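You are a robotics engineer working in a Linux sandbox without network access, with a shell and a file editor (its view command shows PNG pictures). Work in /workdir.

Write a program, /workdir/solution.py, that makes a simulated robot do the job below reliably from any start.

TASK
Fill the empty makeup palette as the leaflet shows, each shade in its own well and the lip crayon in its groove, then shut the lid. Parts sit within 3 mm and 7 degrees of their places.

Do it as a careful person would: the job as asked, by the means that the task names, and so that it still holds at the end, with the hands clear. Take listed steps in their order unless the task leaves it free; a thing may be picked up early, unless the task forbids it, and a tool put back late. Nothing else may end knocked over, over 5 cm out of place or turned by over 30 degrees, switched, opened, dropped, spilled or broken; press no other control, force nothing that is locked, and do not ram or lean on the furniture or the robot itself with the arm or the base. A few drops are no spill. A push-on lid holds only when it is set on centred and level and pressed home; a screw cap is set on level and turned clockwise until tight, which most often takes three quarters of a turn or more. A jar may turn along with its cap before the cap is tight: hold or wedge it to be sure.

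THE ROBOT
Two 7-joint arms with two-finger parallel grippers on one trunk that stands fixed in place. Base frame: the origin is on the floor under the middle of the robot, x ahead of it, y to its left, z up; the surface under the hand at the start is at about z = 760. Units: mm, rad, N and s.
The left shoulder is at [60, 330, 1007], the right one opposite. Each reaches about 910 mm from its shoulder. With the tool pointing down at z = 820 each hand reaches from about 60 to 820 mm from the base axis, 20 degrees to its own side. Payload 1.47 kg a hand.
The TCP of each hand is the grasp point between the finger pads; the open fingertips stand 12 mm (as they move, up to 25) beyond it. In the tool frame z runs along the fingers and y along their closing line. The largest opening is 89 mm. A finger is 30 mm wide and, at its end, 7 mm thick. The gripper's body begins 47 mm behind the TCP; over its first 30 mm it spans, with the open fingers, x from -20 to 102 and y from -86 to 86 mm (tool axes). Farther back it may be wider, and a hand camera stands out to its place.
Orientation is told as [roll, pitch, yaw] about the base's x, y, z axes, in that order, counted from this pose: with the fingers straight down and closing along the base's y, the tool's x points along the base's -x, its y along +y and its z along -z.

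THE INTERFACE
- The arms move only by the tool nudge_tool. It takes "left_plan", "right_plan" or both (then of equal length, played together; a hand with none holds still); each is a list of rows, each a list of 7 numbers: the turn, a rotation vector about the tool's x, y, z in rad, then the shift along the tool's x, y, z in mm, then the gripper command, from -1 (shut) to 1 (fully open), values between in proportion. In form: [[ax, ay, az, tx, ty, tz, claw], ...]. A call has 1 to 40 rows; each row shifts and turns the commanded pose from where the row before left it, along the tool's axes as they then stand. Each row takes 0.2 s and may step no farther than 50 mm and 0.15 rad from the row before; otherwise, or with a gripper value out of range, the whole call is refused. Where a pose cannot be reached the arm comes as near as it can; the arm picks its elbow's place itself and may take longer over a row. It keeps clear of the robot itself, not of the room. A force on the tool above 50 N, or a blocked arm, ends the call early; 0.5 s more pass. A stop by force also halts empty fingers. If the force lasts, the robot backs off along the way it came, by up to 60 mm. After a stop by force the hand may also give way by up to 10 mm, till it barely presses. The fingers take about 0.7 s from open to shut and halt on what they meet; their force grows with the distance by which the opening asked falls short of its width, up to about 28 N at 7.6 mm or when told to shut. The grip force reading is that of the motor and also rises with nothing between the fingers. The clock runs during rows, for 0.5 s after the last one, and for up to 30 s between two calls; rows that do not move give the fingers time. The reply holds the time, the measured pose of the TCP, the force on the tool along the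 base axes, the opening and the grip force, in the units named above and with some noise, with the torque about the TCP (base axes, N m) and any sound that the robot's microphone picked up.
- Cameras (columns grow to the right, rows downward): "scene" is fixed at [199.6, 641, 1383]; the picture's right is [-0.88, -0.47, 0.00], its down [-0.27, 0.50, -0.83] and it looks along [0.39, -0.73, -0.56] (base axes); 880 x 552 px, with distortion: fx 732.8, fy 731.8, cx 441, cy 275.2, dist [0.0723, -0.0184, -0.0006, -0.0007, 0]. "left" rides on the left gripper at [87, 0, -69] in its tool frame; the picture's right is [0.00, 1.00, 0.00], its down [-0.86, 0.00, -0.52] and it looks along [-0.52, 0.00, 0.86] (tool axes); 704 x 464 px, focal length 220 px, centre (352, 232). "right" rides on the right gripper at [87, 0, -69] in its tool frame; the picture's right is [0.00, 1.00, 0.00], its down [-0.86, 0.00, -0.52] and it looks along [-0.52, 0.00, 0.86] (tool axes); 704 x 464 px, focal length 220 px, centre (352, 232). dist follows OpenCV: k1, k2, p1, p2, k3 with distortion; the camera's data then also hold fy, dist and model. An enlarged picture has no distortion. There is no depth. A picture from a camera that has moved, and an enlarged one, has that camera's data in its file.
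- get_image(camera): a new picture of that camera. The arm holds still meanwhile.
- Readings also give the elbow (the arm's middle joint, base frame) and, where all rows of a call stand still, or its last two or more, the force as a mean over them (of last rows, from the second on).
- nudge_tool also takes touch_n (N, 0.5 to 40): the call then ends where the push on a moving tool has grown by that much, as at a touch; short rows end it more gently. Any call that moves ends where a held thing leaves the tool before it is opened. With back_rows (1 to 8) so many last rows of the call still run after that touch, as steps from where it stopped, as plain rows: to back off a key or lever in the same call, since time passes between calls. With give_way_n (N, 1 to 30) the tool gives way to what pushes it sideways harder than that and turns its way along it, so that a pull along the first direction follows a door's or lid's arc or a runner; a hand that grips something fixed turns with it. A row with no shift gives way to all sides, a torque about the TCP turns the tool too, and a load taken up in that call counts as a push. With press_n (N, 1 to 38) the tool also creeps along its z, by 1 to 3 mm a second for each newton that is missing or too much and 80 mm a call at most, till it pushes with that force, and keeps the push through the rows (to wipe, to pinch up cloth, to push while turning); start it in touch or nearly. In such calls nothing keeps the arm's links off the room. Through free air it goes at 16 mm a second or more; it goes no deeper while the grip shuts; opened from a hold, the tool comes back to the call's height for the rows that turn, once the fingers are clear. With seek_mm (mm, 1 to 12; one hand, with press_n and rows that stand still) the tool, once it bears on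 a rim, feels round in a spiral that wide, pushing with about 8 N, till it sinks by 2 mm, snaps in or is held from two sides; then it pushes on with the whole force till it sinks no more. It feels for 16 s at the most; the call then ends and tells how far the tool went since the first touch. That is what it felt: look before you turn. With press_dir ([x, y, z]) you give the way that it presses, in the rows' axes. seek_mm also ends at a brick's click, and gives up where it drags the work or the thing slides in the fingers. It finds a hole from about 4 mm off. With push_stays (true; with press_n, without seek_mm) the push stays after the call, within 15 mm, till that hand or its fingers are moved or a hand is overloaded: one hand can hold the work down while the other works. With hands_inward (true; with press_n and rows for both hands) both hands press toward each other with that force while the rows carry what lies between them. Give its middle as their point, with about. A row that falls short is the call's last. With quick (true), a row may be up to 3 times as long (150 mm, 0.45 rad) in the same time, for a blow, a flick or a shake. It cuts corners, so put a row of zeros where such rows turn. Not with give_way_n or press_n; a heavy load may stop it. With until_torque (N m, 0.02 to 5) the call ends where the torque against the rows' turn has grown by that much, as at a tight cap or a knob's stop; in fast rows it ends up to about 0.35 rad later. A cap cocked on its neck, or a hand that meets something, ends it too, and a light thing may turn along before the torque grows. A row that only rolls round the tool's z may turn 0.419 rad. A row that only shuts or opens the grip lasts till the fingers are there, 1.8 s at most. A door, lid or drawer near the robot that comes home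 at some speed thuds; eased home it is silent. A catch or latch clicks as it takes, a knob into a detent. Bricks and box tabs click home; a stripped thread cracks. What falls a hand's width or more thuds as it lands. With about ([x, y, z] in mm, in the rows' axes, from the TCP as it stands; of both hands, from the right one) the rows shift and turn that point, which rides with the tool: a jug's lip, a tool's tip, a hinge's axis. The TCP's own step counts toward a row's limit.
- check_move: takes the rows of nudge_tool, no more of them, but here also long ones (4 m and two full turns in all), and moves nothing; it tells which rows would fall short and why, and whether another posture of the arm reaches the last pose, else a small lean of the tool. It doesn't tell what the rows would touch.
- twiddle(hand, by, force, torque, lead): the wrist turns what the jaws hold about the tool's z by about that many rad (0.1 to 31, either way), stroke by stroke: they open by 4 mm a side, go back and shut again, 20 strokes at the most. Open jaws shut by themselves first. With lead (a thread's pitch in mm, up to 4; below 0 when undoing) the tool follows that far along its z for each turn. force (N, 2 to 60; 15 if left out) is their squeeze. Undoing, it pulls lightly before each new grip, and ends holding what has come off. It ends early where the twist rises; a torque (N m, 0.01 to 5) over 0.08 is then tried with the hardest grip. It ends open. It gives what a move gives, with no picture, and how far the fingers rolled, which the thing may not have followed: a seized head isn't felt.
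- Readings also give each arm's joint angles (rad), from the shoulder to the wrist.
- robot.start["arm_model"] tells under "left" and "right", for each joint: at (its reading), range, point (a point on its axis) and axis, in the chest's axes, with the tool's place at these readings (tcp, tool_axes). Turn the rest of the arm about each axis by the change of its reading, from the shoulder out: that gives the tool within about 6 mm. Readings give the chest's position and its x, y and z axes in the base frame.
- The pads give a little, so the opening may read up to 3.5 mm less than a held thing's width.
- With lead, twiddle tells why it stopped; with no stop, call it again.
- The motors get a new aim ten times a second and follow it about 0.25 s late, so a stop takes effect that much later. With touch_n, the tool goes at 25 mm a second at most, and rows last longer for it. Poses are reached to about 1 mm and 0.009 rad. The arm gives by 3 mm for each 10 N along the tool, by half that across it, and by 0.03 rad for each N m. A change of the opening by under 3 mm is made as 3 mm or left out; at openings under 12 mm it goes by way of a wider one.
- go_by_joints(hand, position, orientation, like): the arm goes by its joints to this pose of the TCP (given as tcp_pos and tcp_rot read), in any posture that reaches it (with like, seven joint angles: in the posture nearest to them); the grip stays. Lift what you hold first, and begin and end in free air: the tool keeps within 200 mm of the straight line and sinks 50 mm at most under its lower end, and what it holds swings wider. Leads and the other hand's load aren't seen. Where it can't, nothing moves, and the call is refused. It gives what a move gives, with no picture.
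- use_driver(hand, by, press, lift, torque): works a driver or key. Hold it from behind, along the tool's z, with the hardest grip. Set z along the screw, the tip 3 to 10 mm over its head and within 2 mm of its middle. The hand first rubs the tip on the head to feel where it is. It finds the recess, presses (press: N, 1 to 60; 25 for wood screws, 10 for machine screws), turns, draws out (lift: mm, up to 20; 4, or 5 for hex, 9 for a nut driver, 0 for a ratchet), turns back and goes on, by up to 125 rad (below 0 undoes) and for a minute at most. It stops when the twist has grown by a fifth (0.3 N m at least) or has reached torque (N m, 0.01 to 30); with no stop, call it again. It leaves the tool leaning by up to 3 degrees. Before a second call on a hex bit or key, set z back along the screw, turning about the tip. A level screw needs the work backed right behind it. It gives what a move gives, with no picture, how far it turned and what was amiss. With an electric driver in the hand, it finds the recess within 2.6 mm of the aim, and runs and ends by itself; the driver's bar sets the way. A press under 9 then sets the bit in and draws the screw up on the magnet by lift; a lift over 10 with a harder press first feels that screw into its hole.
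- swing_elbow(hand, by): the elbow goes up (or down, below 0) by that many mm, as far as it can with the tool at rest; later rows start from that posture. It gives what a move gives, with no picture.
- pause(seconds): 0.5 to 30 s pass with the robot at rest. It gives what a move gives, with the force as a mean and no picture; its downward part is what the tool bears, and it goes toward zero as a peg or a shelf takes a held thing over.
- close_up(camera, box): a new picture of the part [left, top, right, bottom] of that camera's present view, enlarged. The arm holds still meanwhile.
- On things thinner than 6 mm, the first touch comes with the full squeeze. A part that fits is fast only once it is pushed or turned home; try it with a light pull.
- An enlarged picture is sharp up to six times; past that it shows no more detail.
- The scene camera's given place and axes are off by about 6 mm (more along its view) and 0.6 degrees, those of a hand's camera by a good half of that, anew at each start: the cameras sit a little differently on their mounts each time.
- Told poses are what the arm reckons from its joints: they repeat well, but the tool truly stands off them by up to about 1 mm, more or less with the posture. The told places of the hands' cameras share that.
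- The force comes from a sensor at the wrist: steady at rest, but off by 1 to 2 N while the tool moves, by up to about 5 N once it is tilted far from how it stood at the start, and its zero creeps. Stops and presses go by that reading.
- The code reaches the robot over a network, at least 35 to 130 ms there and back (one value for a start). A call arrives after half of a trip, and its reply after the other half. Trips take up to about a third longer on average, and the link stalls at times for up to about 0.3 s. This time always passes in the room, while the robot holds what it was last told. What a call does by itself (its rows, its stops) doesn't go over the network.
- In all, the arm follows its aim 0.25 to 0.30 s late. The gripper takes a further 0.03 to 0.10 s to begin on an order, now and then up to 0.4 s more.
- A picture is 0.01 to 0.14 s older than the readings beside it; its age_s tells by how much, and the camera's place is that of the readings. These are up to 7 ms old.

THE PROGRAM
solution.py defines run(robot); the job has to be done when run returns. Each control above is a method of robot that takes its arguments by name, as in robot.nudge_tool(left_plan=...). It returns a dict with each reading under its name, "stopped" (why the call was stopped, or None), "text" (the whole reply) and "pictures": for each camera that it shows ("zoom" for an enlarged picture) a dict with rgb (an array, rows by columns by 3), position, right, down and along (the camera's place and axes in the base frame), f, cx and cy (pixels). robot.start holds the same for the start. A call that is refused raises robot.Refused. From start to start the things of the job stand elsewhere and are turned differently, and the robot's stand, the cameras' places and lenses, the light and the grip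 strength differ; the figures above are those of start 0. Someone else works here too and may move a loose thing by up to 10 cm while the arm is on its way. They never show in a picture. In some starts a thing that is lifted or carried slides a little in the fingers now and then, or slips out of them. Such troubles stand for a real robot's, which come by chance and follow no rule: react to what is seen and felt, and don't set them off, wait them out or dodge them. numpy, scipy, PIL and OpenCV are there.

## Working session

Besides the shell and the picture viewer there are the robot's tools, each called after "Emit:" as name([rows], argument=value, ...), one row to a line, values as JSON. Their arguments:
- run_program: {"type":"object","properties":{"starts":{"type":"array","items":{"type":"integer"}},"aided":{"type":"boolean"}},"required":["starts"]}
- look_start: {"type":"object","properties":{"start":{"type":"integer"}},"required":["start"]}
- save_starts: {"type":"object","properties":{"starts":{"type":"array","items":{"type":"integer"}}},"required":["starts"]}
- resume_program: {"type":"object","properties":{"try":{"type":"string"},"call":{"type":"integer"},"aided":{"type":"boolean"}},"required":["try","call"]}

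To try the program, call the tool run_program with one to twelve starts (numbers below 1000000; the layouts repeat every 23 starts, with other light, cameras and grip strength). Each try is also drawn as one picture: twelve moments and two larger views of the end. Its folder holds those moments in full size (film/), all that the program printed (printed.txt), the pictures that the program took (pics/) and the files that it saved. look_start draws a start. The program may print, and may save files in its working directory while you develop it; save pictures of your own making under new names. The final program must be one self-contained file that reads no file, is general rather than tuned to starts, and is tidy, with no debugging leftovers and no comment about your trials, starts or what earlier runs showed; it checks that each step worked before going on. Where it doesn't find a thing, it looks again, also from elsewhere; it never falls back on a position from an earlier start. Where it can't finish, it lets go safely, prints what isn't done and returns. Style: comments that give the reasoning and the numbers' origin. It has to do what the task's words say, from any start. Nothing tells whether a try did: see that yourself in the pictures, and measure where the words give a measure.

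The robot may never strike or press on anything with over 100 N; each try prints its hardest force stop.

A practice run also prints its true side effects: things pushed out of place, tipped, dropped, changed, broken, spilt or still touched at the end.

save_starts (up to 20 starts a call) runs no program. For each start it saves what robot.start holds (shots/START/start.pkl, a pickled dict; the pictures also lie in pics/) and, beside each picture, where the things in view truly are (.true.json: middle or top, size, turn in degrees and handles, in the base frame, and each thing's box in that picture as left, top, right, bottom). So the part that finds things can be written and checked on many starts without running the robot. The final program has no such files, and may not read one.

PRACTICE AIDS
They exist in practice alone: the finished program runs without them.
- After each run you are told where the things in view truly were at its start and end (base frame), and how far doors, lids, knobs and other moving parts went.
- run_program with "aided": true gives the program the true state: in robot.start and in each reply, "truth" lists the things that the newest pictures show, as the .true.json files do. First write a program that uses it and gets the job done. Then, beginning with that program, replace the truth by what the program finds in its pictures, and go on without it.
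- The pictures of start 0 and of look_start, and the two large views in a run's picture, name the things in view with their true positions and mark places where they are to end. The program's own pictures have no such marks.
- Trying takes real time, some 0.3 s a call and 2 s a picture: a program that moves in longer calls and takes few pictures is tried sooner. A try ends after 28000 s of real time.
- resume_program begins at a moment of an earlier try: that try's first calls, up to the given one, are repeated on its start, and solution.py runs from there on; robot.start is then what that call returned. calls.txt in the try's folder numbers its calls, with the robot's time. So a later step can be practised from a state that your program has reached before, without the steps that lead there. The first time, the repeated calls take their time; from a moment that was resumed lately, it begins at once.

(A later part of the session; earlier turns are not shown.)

```bash
cd /workdir && ls -la && cat build.sh && cat src/a_head.py && cat src/b_fit.py
```

```text
total 104
drwxr-xr-x  8 agent agent  4096 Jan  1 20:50 .
drwxr-xr-x 22 root  root   4096 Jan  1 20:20 ..
-rw-r--r--  1 agent agent  2078 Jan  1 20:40 base_exp.py
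-rwxr-xr-x  1 agent agent    39 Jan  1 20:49 build.sh
-rw-r--r--  1 agent agent  6037 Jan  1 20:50 cal.pkl
-rw-r--r--  1 agent agent 25853 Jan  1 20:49 core.py
-rw-r--r--  1 agent agent   978 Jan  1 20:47 dev.py
-rw-r--r--  1 agent agent  2905 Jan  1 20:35 geofit.py
-rw-r--r--  1 agent agent   511 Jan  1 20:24 mont.py
drwxr-xr-x  2 agent agent  4096 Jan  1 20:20 pics
drwxr-xr-x 21 agent agent  4096 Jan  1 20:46 runs
drwxr-xr-x 25 agent agent  4096 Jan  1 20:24 shots
-rw-r--r--  1 agent agent   550 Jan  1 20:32 show.py
-rw-r--r--  1 agent agent  4046 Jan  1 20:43 solution.py
drwxr-xr-x  2 agent agent  4096 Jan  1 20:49 src
drwxr-xr-x  3 agent agent  4096 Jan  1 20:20 start0
-rw-r--r--  1 agent agent   970 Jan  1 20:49 t_case.py
-rw-r--r--  1 agent agent   246 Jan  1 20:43 truth.py
drwxr-xr-x  2 agent agent  4096 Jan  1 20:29 v
#!/bin/sh
cat src/[a-z]_*.py > core.py
"""Fill the makeup palette as its leaflet shows, then shut the lid.

The hand cameras do all the seeing. Each thing is found by fitting its known outline to a picture;
the palette doubles as the target that calibrates the cameras' mounts. A part is measured again in
the fingers, in the same picture as its well, so that the errors of arm and camera cancel where the
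fit is tight. Every move is first checked against a box model of the hand and the room.

Units are mm, rad and N. A pose is a 4 x 4 matrix, in the base frame unless said otherwise.
"""
import itertools

import cv2
import numpy as np
from scipy.optimize import least_squares, linear_sum_assignment
from scipy.spatial.transform import Rotation

# ---------------------------------------------------------------------------------------------
# The things, as measured in enlarged pictures
# ---------------------------------------------------------------------------------------------

TABLE = 760.0               # given with the task
BOARD = TABLE + 6           # the palette and most parts lie on a 6 mm board
DECK = BOARD + 14           # the palette's dark top

# The palette's frame: origin in the middle of the deck, x toward the hinge, z up.
CASE_HALF = (64.0, 116.0)
WELL_DEPTH = 6.0
PLAY = 0.6                  # between a part and each wall of its well
HINGE_X = 66.0
LID_LENGTH = 130.0          # from the hinge to the front edge
LID_THICKNESS = 12.0
TAB_LENGTH = 12.0           # the tab stands out from the middle of the front edge
TAB_HALF = 18.0
LID_OPEN = np.radians(120)  # against its stop

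# Half sizes of the parts. A part's frame has its origin in the middle and z up; the crayon lies along y.
HALF = {"square": (15.0, 15.0, 7.0), "round": (18.0, 18.0, 7.0), "crayon": (7.0, 47.5, 7.0)}
FILLET = 1.0                # radius of the parts' rounded edges
LINE = {"square": 12.6, "round": 15.6}      # from a pan's middle to the silver line on its top

# Kind and middle of each well, grouped in the leaflet's steps: hinge row, front row, blushes, crayon.
COLUMNS = (88.0, 46.0, 4.0, -38.0)
WELLS = ([("square", 35.0, y) for y in COLUMNS] + [("square", -11.0, y) for y in COLUMNS]
         + [("round", 35.0, -85.0), ("round", -11.0, -85.0), ("crayon", -46.0, 25.0)])
STEPS = ((0, 1, 2, 3), (4, 5, 6, 7), (8, 9), (10,))


# ---------------------------------------------------------------------------------------------
# Poses
# ---------------------------------------------------------------------------------------------

EX, EY, EZ = np.eye(3)


def frame(position=(0, 0, 0), axes=np.eye(3)):
    pose = np.eye(4)
    pose[:3, :3], pose[:3, 3] = axes, position
    return pose


def turn(vector):
    """The rotation matrix of a rotation vector."""
    return cv2.Rodrigues(np.asarray(vector, float))[0]


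def turn_vector(axes):
    return Rotation.from_matrix(axes).as_rotvec()


def level(x, y, z, yaw=0.0):
    return frame((x, y, z), turn(yaw * EZ))


def inverse(pose):
    return frame(-pose[:3, 3] @ pose[:3, :3], pose[:3, :3].T)


def apply(pose, points):
    return np.asarray(points, float) @ pose[:3, :3].T + pose[:3, 3]


def shifted(pose, by):
    return frame(pose[:3, 3] + by, pose[:3, :3])


def unit(vectors):
    return vectors / np.maximum(np.linalg.norm(vectors, axis=-1, keepdims=True), 1e-9)


def wrap(angle, period=2 * np.pi):
    return (angle + period / 2) % period - period / 2


def yaw_of(pose):
    return np.arctan2(pose[1, 0], pose[0, 0])


def tilt_of(pose):
    return np.arccos(np.clip(pose[2, 2], -1, 1))


def gap(a, b):
    """The level distance between two poses."""
    return np.linalg.norm(a[:2, 3] - b[:2, 3])


def seat_of(case, well):
    """The pose of a part that sits in this well."""
    kind, x, y = WELLS[well]
    return case @ frame((x, y, HALF[kind][2] - WELL_DEPTH))


# ---------------------------------------------------------------------------------------------
# Pictures, and fitting outlines to them
# ---------------------------------------------------------------------------------------------

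class View:
    """A hand camera's picture. `mount` is the camera's true pose in the frame of its told one."""

    def __init__(self, picture, mount):
        axes = np.column_stack([picture[name] for name in ("right", "down", "along")])
        self.told = frame(picture["position"], Rotation.from_matrix(axes).as_matrix())
        self.pose = self.told @ mount
        self.f = picture["f"]
        self.centre = np.array([picture["cx"], picture["cy"]]) - 0.5
        self.rgb = np.asarray(picture["rgb"], np.float32)
        # In logarithms an edge is about as strong in the shade as in the sun; the 25 grey levels
        # keep the grain of dark places down.
        self.log = cv2.GaussianBlur(np.log(self.rgb + 25), (0, 0), 0.7)

    @property
    def eye(self):
        return self.pose[:3, 3]

    def project(self, points):
        local = (points - self.eye) @ self.pose[:3, :3]
        return local[..., :2] / np.maximum(local[..., 2:], 1.0) * self.f + self.centre

    def scale(self, points):
        """Pixels per mm at these points."""
        return self.f / np.maximum((points - self.eye) @ self.pose[:3, 2], 1.0)

    def on_plane(self, pixels, plane):
        """Where these pixels' rays meet the xy plane of a pose, in that pose's x and y."""
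        camera = inverse(plane) @ self.pose
        rays = np.c_[(pixels - self.centre) / self.f, np.ones(len(pixels))] @ camera[:3, :3].T
        return camera[:2, 3] - rays[:, :2] * camera[2, 3] / rays[:, 2:]

    def flattened(self, plane, half, step):
        """The picture as it lies on the xy plane of a pose: rows go with x, columns with y."""
        x, y = (np.arange(-h, h + step / 2, step) for h in half)
        points = apply(plane, np.stack([*np.meshgrid(x, y, indexing="ij"), np.zeros((len(x), len(y)))], -1))
        blur = 0.4 * step * self.scale(plane[:3, 3])
        image = cv2.GaussianBlur(self.log, (0, 0), min(blur, 4.0)) if blur > 0.7 else self.log
        return sample(image, self.project(points)), points


def sample(image, pixels):
    """The image at a 2-D array of pixel places; NaN outside it."""
    return cv2.remap(image, pixels.astype(np.float32), None, cv2.INTER_LINEAR,
                     borderMode=cv2.BORDER_CONSTANT, borderValue=(np.nan,) * 3)


# What an outline's point looks like: a step of any colour, a step from dark to light, or a thin line.
STEP, RISE, THIN_LINE = range(3)
FAINTEST = np.array([0.05, 0.07, 0.035])    # of each, in log colour: about three times the grain


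def strength(look, before, at, after):
    """How much three colours in a row look like a STEP, RISE or THIN_LINE."""
    step = np.linalg.norm(after - before, axis=-1)
    if look == STEP:
        return step
    if look == RISE:
        return (after - before).mean(-1)
    return np.linalg.norm(at - (before + after) / 2, axis=-1) - step / 2


def ring(kind, half, count, share=0.8):
    """Points round a circle or a rectangle (sparing its corners) at z = 0, with their outward normals."""
    if kind == "round":
        angles = np.arange(count) * 2 * np.pi / count
        out = np.c_[np.cos(angles), np.sin(angles), np.zeros(count)]
        return out * half[0], out
    points, out = [], []
    for axis, side in itertools.product((0, 1), (-1, 1)):
        normal, along = np.eye(3)[axis] * side, np.eye(3)[1 - axis]
        for t in np.linspace(-share, share, max(4, round(count / 2 * half[1 - axis] / (half[0] + half[1])))):
            points.append(normal * half[axis] + along * t * half[1 - axis])
            out.append(normal)
    return np.array(points), np.array(out)


def silhouette(points, tangents, face_a, face_b, eye):
    """Of points on a rounded edge between two faces, those that bound the body as seen from `eye`."""
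    sight = eye - points
    across = unit(np.cross(tangents, sight))
    across *= np.sign((across * (face_a + face_b)).sum(1))[:, None]
    seen = ((sight * face_a).sum(1) > 0) != ((sight * face_b).sum(1) > 0)
    return (points + FILLET * across)[seen], tangents[seen], across[seen], STEP


# An outline is a function of the eye's place in the thing's frame. It gives groups of
# (points, tangents, directions across the edge, look).

def pan_outline(kind):
    half = np.array(HALF[kind]) - FILLET
    line, line_out = ring(kind, (LINE[kind],) * 2, 64, 0.85)
    rim, out = ring(kind, half, 48)
    along, up = np.cross(EZ, out), np.tile(EZ, (len(rim), 1))

    def outline(eye):
        return [(line + HALF[kind][2] * EZ, np.cross(EZ, line_out), line_out, THIN_LINE),
                silhouette(rim + half[2] * EZ, along, out, up, eye),
                silhouette(rim - half[2] * EZ, along, out, -up, eye)]
    return outline


def crayon_outline(eye):
    radius, half_length, _ = HALF["crayon"]
    toward = unit(eye * (1, 0, 1))
    sideways = np.cross(EY, toward)
    grazing = radius / np.linalg.norm(eye * (1, 0, 1))
    spine = np.outer(np.linspace(-0.92, 0.92, 24) * half_length, EY)
    groups = []
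    for side in (-1, 1):
        out = np.tile(grazing * toward + side * np.sqrt(1 - grazing ** 2) * sideways, (len(spine), 1))
        groups.append((spine + radius * out, np.tile(EY, (len(spine), 1)), out, STEP))
        angles = np.arange(40) * np.pi / 20
        angles = angles[np.abs(np.sin(angles)) < 0.8]
        out = np.outer(np.cos(angles), toward) + np.outer(np.sin(angles), sideways)
        rim = out * (radius - FILLET) + side * (half_length - FILLET) * EY
        groups.append(silhouette(rim, np.cross(EY, out), out, np.tile(side * EY, (len(rim), 1)), eye))
    return groups


def case_outline(filled=()):
    """The rims of the empty wells' light floors, and the deck's free edges."""
    rims = [(ring(kind, np.add(HALF[kind], PLAY), 56 if kind == "crayon" else 28, 0.65), (x, y, 0))
            for well, (kind, x, y) in enumerate(WELLS) if well not in filled]
    points = np.vstack([rim + middle for (rim, _), middle in rims] or [np.empty((0, 3))])
    inward = -np.vstack([out for (_, out), _ in rims] or [np.empty((0, 3))])
    edge, out = ring("square", np.subtract(CASE_HALF, 0.5), 72, 0.95)    # inside the 0.5 mm copper shell
    edge, out = edge[out[:, 0] < 0.5], out[out[:, 0] < 0.5]

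    def outline(eye):
        # Where a well's dark wall faces the eye, the light floor begins at the wall's foot.
        walled = ((eye - points) * inward).sum(1) > 0
        return [(points - np.outer(walled, (WELL_DEPTH - 0.5) * EZ), np.cross(EZ, inward), inward, RISE),
                (edge, np.cross(EZ, out), out, RISE)]
    return outline


OUTLINES = {"square": pan_outline("square"), "round": pan_outline("round"), "crayon": crayon_outline}


class Matches:
    """Where the points of an outline show in a picture, searched up to `reach` mm across the edge."""

    def __init__(self, view, outline, pose, reach):
        groups = outline(apply(inverse(pose), view.eye))
        self.points, tangents, across = (np.vstack([group[i] for group in groups]) for i in range(3))
        self.look = np.concatenate([np.full(len(group[0]), group[3]) for group in groups])
        self.view = view
        world = apply(pose, self.points)
        pixels, self.scale = view.project(world), view.scale(world)
        along = unit(view.project(apply(pose, self.points + tangents)) - pixels)
        self.normals = along[:, ::-1] * (1, -1)
        outward = view.project(apply(pose, self.points + across)) - pixels
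        self.normals *= np.where((outward * self.normals).sum(1) < 0, -1, 1)[:, None]

        shares = np.linspace(-1, 1, 41)
        offsets = np.outer(np.maximum(reach * self.scale, 2.0), shares)
        # Neighbours are compared just outside the 0.8 mm line, or across an edge's blur.
        span = np.where(self.look == THIN_LINE, np.maximum(0.8 * self.scale, 2.0), 1.3)[:, None]

        def colours(at):
            places = pixels[:, None] + at[..., None] * self.normals[:, None]
            return np.mean([sample(view.log, places + t * along[:, None]) for t in (-1.5, 0, 1.5)], axis=0)

        profile = colours(offsets - span), colours(offsets), colours(offsets + span)
        response = np.choose(self.look[:, None], [strength(look, *profile) for look in range(3)])
        self.in_view = ~np.isnan(response).any(1)
        response = np.nan_to_num(response)
        peak = np.zeros_like(response, bool)
        peak[:, 1:-1] = (response[:, 1:-1] >= response[:, :-2]) & (response[:, 1:-1] > response[:, 2:])
        peak &= response > FAINTEST[self.look][:, None]
        # A near peak wins over a far one unless that is much stronger.
        best = (peak * np.sqrt(np.abs(response)) * (1 - 0.5 * shares ** 2)).argmax(1)
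        self.found = peak.any(1) & self.in_view
        self.pixels = pixels + offsets[np.arange(len(best)), best][:, None] * self.normals

    def errors(self, pose):
        """How far each point lies from its match, in mm."""
        off = self.view.project(apply(pose, self.points)) - self.pixels
        return (off * self.normals).sum(1) / self.scale

    def share(self, pose, look, within=0.35):
        """The share of the points of that look which lie on their matches."""
        hits = self.found & (np.abs(self.errors(pose)) < np.maximum(within, 0.8 / self.scale))
        return hits[self.look == look].mean()


def moved(pose, change):
    """The pose after a shift and a turn, both in its own axes."""
    return pose @ frame(change[:3], turn(change[3:]))


def solve(errors, pose, prior, spread, noise):
    """Robust Gauss-Newton on a pose. `spread` is how far each of its six numbers may be from `prior`."""
    probes = np.diag([1e-2] * 3 + [1e-4] * 3)
    for _ in range(4):
        error = errors(pose)
        slope = np.column_stack([(errors(moved(pose, probe)) - error) / probe.sum() for probe in probes])
        # Neighbouring points share their errors, so each counts as no better than 0.5 mm.
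        weight = 1 / (1 + (error / noise) ** 2) / max(noise, 0.5) ** 2
        off = inverse(prior) @ pose
        off = np.r_[off[:3, 3], cv2.Rodrigues(off[:3, :3].copy())[0].ravel()]
        firmness = 1 / np.square(spread)
        pose = moved(pose, -np.linalg.solve(slope.T * weight @ slope + np.diag(firmness),
                                            slope.T @ (weight * error) + firmness * off))
    return pose


def fit(view, outline, pose, spread, reaches, prior=None):
    """Fit an outline to a picture with ever narrower searches. Gives the pose and the last matches."""
    prior = pose if prior is None else prior
    for reach in reaches:
        matches = Matches(view, outline, pose, reach)
        pose = solve(lambda p: matches.errors(p)[matches.found], pose, prior, spread, reach / 4)
    return pose, matches
```

```bash
cd /workdir && cat src/c_find.py && cat dev.py && cat t_case.py && cat truth.py && cat base_exp.py && cat solution.py | head -150
```

```text
# ---------------------------------------------------------------------------------------------
# Finding the palette
# ---------------------------------------------------------------------------------------------

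LYING = (20, 20, 0.02, 1e-4, 1e-4, 0.3)     # spread of a pose that can only slide and turn on the board


def best_match(image, draw, angles):
    """Correlate an image with draw(angle) = (template, mask). Gives (score, row, column, angle)."""
    best = (-1.0, 0, 0, 0.0)
    for angle in angles:
        template, mask = draw(angle)
        template = (template - template[mask].mean()) * mask
        mask = mask.astype(np.float32)
        total, power, product = (cv2.filter2D(a, -1, b, borderType=cv2.BORDER_CONSTANT)
                                 for a, b in ((image, mask), (image ** 2, mask), (image, template)))
        # The floor under the variance keeps blank places from scoring.
        variance = np.maximum(power - total ** 2 / mask.sum(), 0) + 0.03 ** 2 * mask.sum()
        score = product / np.sqrt(variance * (template ** 2).sum())
        row, column = np.unravel_index(score.argmax(), score.shape)
        best = max(best, (float(score[row, column]), row, column, angle))
    return best


def turned_grid(radius, step, angle):
    """A square grid of places, as x and y in a frame that is turned by this angle."""
    axis = np.arange(-round(radius / step), round(radius / step) + 1) * step
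    x, y = np.meshgrid(axis, axis, indexing="ij")
    return x * np.cos(angle) + y * np.sin(angle), y * np.cos(angle) - x * np.sin(angle)


def inside_well(well, x, y, margin):
    kind, at_x, at_y = WELLS[well]
    if kind == "round":
        return np.hypot(x - at_x, y - at_y) < HALF[kind][0] + margin
    return (np.abs(x - at_x) < HALF[kind][0] + margin) & (np.abs(y - at_y) < HALF[kind][1] + margin)


def search_case(view, filled=(), angles=np.radians(np.arange(0, 360, 4))):
    """The palette's rough pose: the place that best looks like a dark deck with light wells."""
    step = 3.0
    flat, points = view.flattened(frame((620, 0, DECK - 2)), (330, 420), step)
    grey = flat.mean(-1)
    grey = np.where(np.isnan(grey), np.nanmedian(grey), grey)
    grey = np.clip(grey - cv2.GaussianBlur(grey, (0, 0), 25 / step), -0.4, 0.4)

    def draw(angle):
        x, y = turned_grid(140, step, angle)
        mask = (np.abs(x + 4) < CASE_HALF[0] + 4) & (np.abs(y) < CASE_HALF[1] + 8)
        light = (x < -CASE_HALF[0]) | (np.abs(y) > CASE_HALF[1])
        for well in range(len(WELLS)):
            light |= inside_well(well, x, y, 0)
            if well in filled:
                mask &= ~inside_well(well, x, y, 3)
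        return light.astype(np.float32), mask

    _, row, column, angle = best_match(grey, draw, angles)
    return level(*points[row, column, :2], DECK, angle)


def fit_case(view, rough, filled=(), spread=LYING, reaches=(4, 3, 2, 1.2, 0.8)):
    """The palette's pose from a rough one, or None where too little of its outline is there."""
    pose, matches = fit(view, case_outline(filled), rough, spread, reaches)
    hits = matches.found & (np.abs(matches.errors(pose)) < np.maximum(0.5, 1 / matches.scale))
    lengthwise = np.abs(unit(view.project(apply(pose, matches.points + EX)) - matches.pixels)
                        * matches.normals).sum(1) > 0.7
    enough = min((hits & lengthwise).sum(), (hits & ~lengthwise).sum()) >= 8
    return pose if enough and hits.sum() > 0.45 * matches.in_view.sum() else None


def calibrate(views, case, filled=()):
    """The palette's pose and each camera's mount, from pictures with the hands turned differently.

    `views` maps each hand to its pictures. The deck is known to be level and at DECK.
    """
    hands = list(views)
    outline = case_outline(filled)
    free = (20, 20, 10, 0.03, 0.03, 0.1)
    poses = [(hand, view, fit_case(view, case, filled, free)) for hand in hands for view in views[hand]]
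    matches = [(hand, Matches(view, outline, pose, 0.8)) for hand, view, pose in poses if pose is not None]
    if any(sum(h == hand for h, _ in matches) < 2 for hand in hands):
        return None
    spread = np.tile([3.5] * 3 + [0.006] * 3, len(hands))   # the mounts' stated scatter

    def unpack(numbers):
        mounts = {hand: moved(np.eye(4), numbers[3 + 6 * i:9 + 6 * i]) for i, hand in enumerate(hands)}
        return case @ level(numbers[0], numbers[1], 0, numbers[2]), mounts

    def errors(numbers):
        pose, mounts = unpack(numbers)
        for hand, m in matches:
            m.view.pose = m.view.told @ mounts[hand]
        return np.concatenate([m.errors(pose)[m.found] for _, m in matches] + [numbers[3:] / spread])

    start = np.zeros(3 + 6 * len(hands))
    start = least_squares(errors, start, loss="soft_l1", x_scale="jac").x
    best = least_squares(errors, start, loss="cauchy", f_scale=0.5, x_scale="jac").x
    return unpack(best) if np.median(np.abs(errors(best))) < 0.6 else None


# ---------------------------------------------------------------------------------------------
# Finding the parts
# ---------------------------------------------------------------------------------------------

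class Part:
    """A pan or the crayon where it was last seen."""

    def __init__(self, kind, pose, colour, quality):
        self.kind, self.pose, self.colour, self.quality = kind, pose, colour, quality


ANYHOW = (20, 20, 8, 0.3, 0.3, 2.0)     # spread of a loose part's pose: it may lean on the board's edge


def trace_line(view, top):
    """Pixels of the first thin line met on rays from the middle of `top`, with their angles and radii."""
    angles = np.arange(72) * np.pi / 36
    radii = np.arange(3.0, 26.0, 0.2)
    out = np.c_[np.cos(angles), np.sin(angles), np.zeros(len(angles))]
    pixels = view.project(apply(top, out[:, None] * radii[:, None]))
    colours = sample(view.log, pixels)
    span = int(np.ceil(max(1.0, 2.2 / view.scale(top[:3, 3])) / 0.2))
    response = np.nan_to_num(strength(THIN_LINE, colours[:, :-2 * span], colours[:, span:-span], colours[:, 2 * span:]))
    response = cv2.GaussianBlur(response, (5, 1), 0)
    floor = np.maximum(FAINTEST[THIN_LINE], 0.25 * response.max(1, keepdims=True))
    peak = (response > floor) & (response >= cv2.dilate(response, np.ones((1, 7), np.uint8)))
    rays = np.flatnonzero(peak.any(1))
    first = peak.argmax(1)[rays] + span
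    return pixels[rays, first], angles[rays], radii[first]


def fit_pan(view, rough, kinds=("square", "round"), spread=ANYHOW):
    """The pan whose top covers the middle of the top of `rough`, as a Part, or None."""
    to_top = frame(HALF["square"][2] * EZ)
    pixels, _, _ = trace_line(view, rough @ to_top)
    if len(pixels) < 30:
        return None
    # Tracing again from the line's own middle spreads the points evenly round it.
    middle = np.percentile(view.on_plane(pixels, rough @ to_top), (12, 88), axis=0).mean(0)
    centred = rough @ frame((*middle, 0))
    pixels, angles, radii = trace_line(view, centred @ to_top)
    if len(pixels) < 30:
        return None
    bulge = np.clip(radii - np.median(radii), -3, 3) @ np.exp(4j * angles)
    best = None
    for kind in kinds:
        def errors(pose):
            at = view.on_plane(pixels, pose @ to_top)
            return (np.abs(at).max(1) if kind == "square" else np.linalg.norm(at, axis=1)) - LINE[kind]

        # A square's corners are where the traced line bulges.
        yaw = wrap(np.angle(bulge) / 4 + np.pi / 4, np.pi / 2) if kind == "square" and spread[5] > 0.5 else 0
        prior = rough @ level(0, 0, 0, yaw)
        pose = centred @ level(0, 0, 0, yaw)
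        for noise in (1.5, 0.5):
            pose = solve(errors, pose, prior, spread, noise)
        if (np.abs(errors(pose)) < 0.7).sum() < 30:
            continue
        pose, matches = fit(view, OUTLINES[kind], pose, spread, (1.2, 0.8, 0.6), prior)
        line, edge = matches.share(pose, THIN_LINE), matches.share(pose, STEP)
        if line > 0.55 and edge > 0.2 and (best is None or 2 * line + edge > best.quality):
            patch = np.stack(np.meshgrid(*[np.linspace(-9, 9, 10)] * 2, [0]), -1)[:, :, 0]
            colour = np.nanmedian(sample(view.rgb, view.project(apply(pose @ to_top, patch))), axis=(0, 1))
            best = Part(kind, pose, colour, 2 * line + edge)
    return best


def search_pans(view, middle, half):
    """All pans whose middles lie in a rectangle of the table."""
    step = 0.5
    flat, points = view.flattened(frame((*middle, BOARD + 13)), np.add(half, 24), step)
    outside = np.isnan(flat).any(-1)
    smooth = cv2.GaussianBlur(np.nan_to_num(flat), (0, 0), 1.0)
    slope = np.sqrt(sum((cv2.Sobel(smooth, -1, *order) ** 2).sum(-1) for order in ((1, 0), (0, 1))))
    edges = (slope > 4 * np.median(slope[~outside])) if not outside.all() else outside
    count, labels, stats, _ = cv2.connectedComponentsWithStats(edges.astype(np.uint8))
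    edges = (stats[:, cv2.CC_STAT_AREA] > 25)[labels] & edges | outside
    # A pan's top is a plain patch with room for a circle of 8 to 19 mm radius.
    room = cv2.distanceTransform((~edges).astype(np.uint8), cv2.DIST_L2, 5) * step
    peaks = (room >= cv2.dilate(room, np.ones((25, 25), np.uint8))) & (room > 7) & (room < 19)
    pans, tried = [], []
    for place in points[peaks][np.argsort(-room[peaks])]:
        if (np.abs(place[:2] - middle) > half).any() or any(np.linalg.norm(place - p) < 8 for p in tried):
            continue
        tried.append(place)
        pan = fit_pan(view, frame(place - HALF["square"][2] * EZ))
        if pan and all(gap(pan.pose, other.pose) > 15 for other in pans):
            pans.append(pan)
    return pans


def redness(log):
    return log[..., 0] - np.maximum(log[..., 1], log[..., 2])


def fit_crayon(view, rough, spread=(10, 20, 4, 0.04, 1e-3, 0.3), reaches=(4, 3, 2, 1.2, 0.8)):
    pose, matches = fit(view, crayon_outline, rough, spread, reaches)
    hits = matches.found & (np.abs(matches.errors(pose)) < np.maximum(0.5, 1 / matches.scale))
    at_end = np.abs(matches.points[:, 1]) > HALF["crayon"][1] - 2
    spine = np.outer(np.linspace(-40, 40, 17), EY)[None]
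    red = np.nan_to_num(redness(sample(view.log, view.project(apply(pose, spine))))) > 0.4
    if hits[~at_end].mean() < 0.5 or hits[at_end].sum() < 6 or red.mean() < 0.55:
        return None
    return Part("crayon", pose, None, hits.mean())


def search_crayon(view, middle, half):
    """The crayon, if its middle lies in a rectangle of the table: a red bar with no red round it."""
    step = 1.5
    flat, points = view.flattened(frame((*middle, BOARD + 7)), np.add(half, 60), step)
    red = np.clip(np.nan_to_num(redness(flat)), 0.3, 0.8).astype(np.float32)
    radius, half_length, _ = HALF["crayon"]

    def draw(angle):
        x, y = turned_grid(60, step, angle)
        bar = (np.abs(x) < radius) & (np.abs(y) < half_length)
        return bar.astype(np.float32), (np.abs(x) < radius + 9) & (np.abs(y) < half_length + 9)

    score, row, column, angle = best_match(red - 0.3, draw, np.radians(np.arange(0, 180, 3)))
    return fit_crayon(view, level(*points[row, column], angle)) if score > 0.6 else None
import json,glob,cv2,numpy as np
from mont import mont
def load(f):
    j=json.load(open(f[:-4]+'.json')); p={k:(np.array(v,float) if isinstance(v,list) else v) for k,v in j.items()}
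    p['rgb']=cv2.imread(f)[:,:,::-1].copy(); return p
def proj(p,X):
    d=np.asarray(X,float)-p['position']
    z=d@p['along']; return np.stack([p['cx']+p['f']*(d@p['right'])/z,p['cy']+p['f']*(d@p['down'])/z],-1)
def ortho(p,x0,x1,y0,y1,z,res):
    xs=np.arange(x1,x0,-res); ys=np.arange(y1,y0,-res)
    X=np.stack([*np.meshgrid(xs,ys,indexing='ij'),np.full((len(xs),len(ys)),z)],-1)
    uv=(proj(p,X)-0.5).astype(np.float32)
    return cv2.remap(p['rgb'],uv[...,0],uv[...,1],cv2.INTER_LINEAR)
def save(im,f='v/a.png'): cv2.imwrite(f,im[:,:,::-1] if im.ndim==3 else im)
import pickle
def data(s):
    return pickle.load(open(sorted(glob.glob(f'runs/*_start{s}/data.pkl'))[-1],'rb'))
def label(im,t):
    im=np.ascontiguousarray(im); cv2.putText(im,str(t),(4,22),0,0.8,(255,255,0),2); return im
from core import *
from dev import data
import time,pickle,sys
np.set_printoptions(suppress=True,precision=2,linewidth=170)
M={}
for s in range(13):
    D=data(s); c=D['case']; T=level(*c['centre'][:2],DECK,np.radians(c['yaw']+90))
    out=[]
    for h in ('left','right'):
        t=time.time(); v=View(D['start'][h],np.eye(4)); r=search_case(v); f=fit_case(v,r,spread=(20,20,6,.01,.01,.3))
        out.append(f'{gap(r,T):.0f}/{np.degrees(wrap(yaw_of(r)-yaw_of(T))):.0f}'+('-' if f is None else f'>{gap(f,T):.1f}'))
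    V={h:[View(m['pic'],np.eye(4)) for m in D['meta'] if m['tag']=='case' and m['hand']==h] for h in ('left','right')}
    res=calibrate(V,shifted(T,[2,-2,0]))
    if res is None: print(s,out,'CAL FAIL'); continue
    case,mounts=res; M[s]=(case,mounts)
    print(s,out,case[:2,3]-T[:2,3],round(np.degrees(wrap(yaw_of(case)-yaw_of(T))),2),*[np.r_[m[:3,3],np.degrees(turn_vector(m[:3,:3]))] for m in mounts.values()])
pickle.dump(M,open('cal.pkl','wb'))
import json
def truth(s):
    th={}
    for c in ['scene','left','right']:
        for t in json.load(open(f'/workdir/shots/{s%23}/pics/000_{c}.true.json'))['things']:
            th[(t['name'],tuple(t['centre']))]=t
    return list(th.values())
import numpy as np, cv2, pickle
from scipy.spatial.transform import Rotation as Rot
R0=np.diag([-1.,1,-1])
def ori(roll=0,pitch=0,yaw=0): return Rot.from_euler('xyz',[roll,pitch,yaw]).as_matrix()@R0
class B:
    def __init__(s,robot):
        s.r=robot; s.last=robot.start; s.grip={'left':1.,'right':1.}; s.cmd={h:s.pose(h) for h in s.grip}
    def pose(s,h): return np.array(s.last[h+'_tcp_pos']), ori(*s.last[h+'_tcp_rot'])
    def rows(s,p0,Ra,p1,Rb,g,step=40,astep=0.13):
        rv=Rot.from_matrix(Ra.T@Rb).as_rotvec()
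        n=max(1,int(np.ceil(max(np.linalg.norm(p1-p0)/step,np.linalg.norm(rv)/astep))))
        out=[];R=Ra
        for i in range(n):
            out.append([*map(float,rv/n),*map(float,R.T@((p1-p0)/n)),float(g)])
            R=R@Rot.from_rotvec(rv/n).as_matrix()
        return out
    def go(s,h,p,R=None,g=None,step=40,extra=0,**kw):
        p0,Ra=s.cmd[h]; R=Ra if R is None else R
        if g is not None: s.grip[h]=g
        rows=s.rows(p0,Ra,np.array(p,float),R,s.grip[h],step)+[[0,0,0,0,0,0,s.grip[h]]]*extra
        while rows:
            s.last=s.r.nudge_tool(**{h+'_plan':rows[:40]},**kw); rows=rows[40:]
        q,Rq=s.pose(h); s.cmd[h]=(np.array(p,float),R) if np.linalg.norm(q-p)<5 and not s.last['stopped'] else (q,Rq)
        ex=[l for l in s.last['text'].split('\n') if not l.startswith(('left','right','chest','time'))]
        print('go',h,np.round(p,1),'err',np.round(q-p,1),'F',s.last[h+'_force'],'w',s.last[h+'_gripper_width'],s.last[h+'_finger_force'],ex)
        return s.last
def proj(p,X):
    d=np.asarray(X,float)-p['position']
    z=d@p['along']; return np.stack([p['cx']+p['f']*(d@p['right'])/z,p['cy']+p['f']*(d@p['down'])/z],-1)
def camof(b,h):
    p,R=b.pose(h); a=np.radians(31.2)
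    return dict(position=p+R@[87,0,-69],right=R@[0,1,0],down=R@[-np.cos(a),0,-np.sin(a)],along=R@[-np.sin(a),0,np.cos(a)],f=220.3,cx=352,cy=232)
def zoom(b,h,X,k):
    u,v=proj(camof(b,h),X); w,hh=352/k,232/k
    u=np.clip(u,w,704-w); v=np.clip(v,hh,464-hh)
    return b.r.close_up(camera=h,box=[int(u-w),int(v-hh),int(u+w),int(v+hh)])
import numpy as np, cv2, pickle
from scipy.spatial.transform import Rotation as Rot
R0=np.diag([-1.,1,-1])
def ori(roll=0,pitch=0,yaw=0): return Rot.from_euler('xyz',[roll,pitch,yaw]).as_matrix()@R0
class B:
    def __init__(s,robot):
        s.r=robot; s.last=robot.start; s.grip={'left':1.,'right':1.}; s.cmd={h:s.pose(h) for h in s.grip}
    def pose(s,h): return np.array(s.last[h+'_tcp_pos']), ori(*s.last[h+'_tcp_rot'])
    def rows(s,p0,Ra,p1,Rb,g,step=40,astep=0.13):
        rv=Rot.from_matrix(Ra.T@Rb).as_rotvec()
        n=max(1,int(np.ceil(max(np.linalg.norm(p1-p0)/step,np.linalg.norm(rv)/astep))))
        out=[];R=Ra
        for i in range(n):
            out.append([*map(float,rv/n),*map(float,R.T@((p1-p0)/n)),float(g)])
            R=R@Rot.from_rotvec(rv/n).as_matrix()
        return out
    def go(s,h,p,R=None,g=None,step=40,extra=0,**kw):
        p0,Ra=s.cmd[h]; R=Ra if R is None else R
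        if g is not None: s.grip[h]=g
        rows=s.rows(p0,Ra,np.array(p,float),R,s.grip[h],step)+[[0,0,0,0,0,0,s.grip[h]]]*extra
        while rows:
            s.last=s.r.nudge_tool(**{h+'_plan':rows[:40]},**kw); rows=rows[40:]
        q,Rq=s.pose(h); s.cmd[h]=(np.array(p,float),R) if np.linalg.norm(q-p)<5 and not s.last['stopped'] else (q,Rq)
        ex=[l for l in s.last['text'].split('\n') if not l.startswith(('left','right','chest','time'))]
        if np.linalg.norm(q-p)>5 or ex: print('go',h,np.round(p),np.round(q-p),ex)
        return s.last
def proj(p,X):
    d=np.asarray(X,float)-p['position']
    z=d@p['along']; return np.stack([p['cx']+p['f']*(d@p['right'])/z,p['cy']+p['f']*(d@p['down'])/z],-1)
def camof(b,h):
    p,R=b.pose(h); a=np.radians(31.2)
    return dict(position=p+R@[87,0,-69],right=R@[0,1,0],down=R@[-np.cos(a),0,-np.sin(a)],along=R@[-np.sin(a),0,np.cos(a)],f=220.3,cx=352,cy=232)
def zoom(b,h,X,k):
    u,v=proj(camof(b,h),X); w,hh=352/k,232/k
    u=np.clip(u,w,704-w); v=np.clip(v,hh,464-hh)
    return b.r.close_up(camera=h,box=[int(u-w),int(v-hh),int(u+w),int(v+hh)])
def run(robot):
    b=B(robot); T=robot.start['truth']; meta=[]
    case=[t for t in T if t['name']=='refill case'][0]; cx,cy,_=case['centre']; turned=case['yaw']>0
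    parts={tuple(t['centre']):t for t in T if t['name'].endswith('refill') or 'crayon' in t['name']}
    def keep(tag,r,h,**kw): meta.append(dict(tag=tag,hand=h,pic=r['pictures']['zoom'],tcp=b.pose(h),**kw))
    S={'left':1,'right':-1}
    b.go('left',[330,330,1000],ori(0,0,.5),step=50)
    for h in ('right','left'):
        s=S[h]
        def az(x,y): return np.arctan2(y-330*s,x-60)
        def put(x,y,z,dyaw,lean=None,extra=0):
            a=az(x,y); yaw=dyaw if s*(dyaw-a)>.15 else a+s*.15
            for th in np.arange(0,.8,.05):
                if np.hypot(np.hypot(x-60,y-330*s)-76*np.cos(th)-247*np.sin(th),z+247*np.cos(th)-76*np.sin(th)-1007)<630: break
            R=Rot.from_rotvec(th*np.array([np.sin(a),-np.cos(a),0])).as_matrix()@ori(0,lean or 0,yaw)
            b.go(h,[x,y,z],R,step=50)
        put(cx-70,cy+s*190,1000,0); keep('survey',robot.close_up(camera=h,box=[117,0,587,310]),h)
        put(cx-20,cy+s*40,1000,0); keep('survey',robot.close_up(camera=h,box=[117,0,587,310]),h)
        keep('case',zoom(b,h,[cx,cy,780],2.2),h)
        if h=='right':
            put(cx-20,cy-20,1040,0,-.35); bx=cx-(60 if turned else 35)
            keep('leaflet',zoom(b,h,[bx+230,cy,860],1.8),h)
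            keep('panel',zoom(b,h,[bx+193,cy-70,825],5),h)
        put(cx,cy+s*10,950,s*1.5); keep('case',zoom(b,h,[cx,cy,780],1.7),h)
        for c,t in parts.items():
            if (c[1]>cy)!=(s>0): continue
            near=abs(c[1]-cy)<230 and (turned or c[0]>cx-40)
            put(c[0],c[1],940,0)
            if not near: put(c[0],c[1],835,0)
            keep('part',zoom(b,h,c,2 if 'crayon' in t['name'] else 4),h,thing=t)
            if not near: put(c[0],c[1],940,0)
        b.go(h,[330,330*s,1000],ori(0,0,.5*s),step=50)
    pickle.dump(dict(meta=meta,case=case,parts=list(parts.values()),start=robot.start['pictures']),open('data.pkl','wb'))
```

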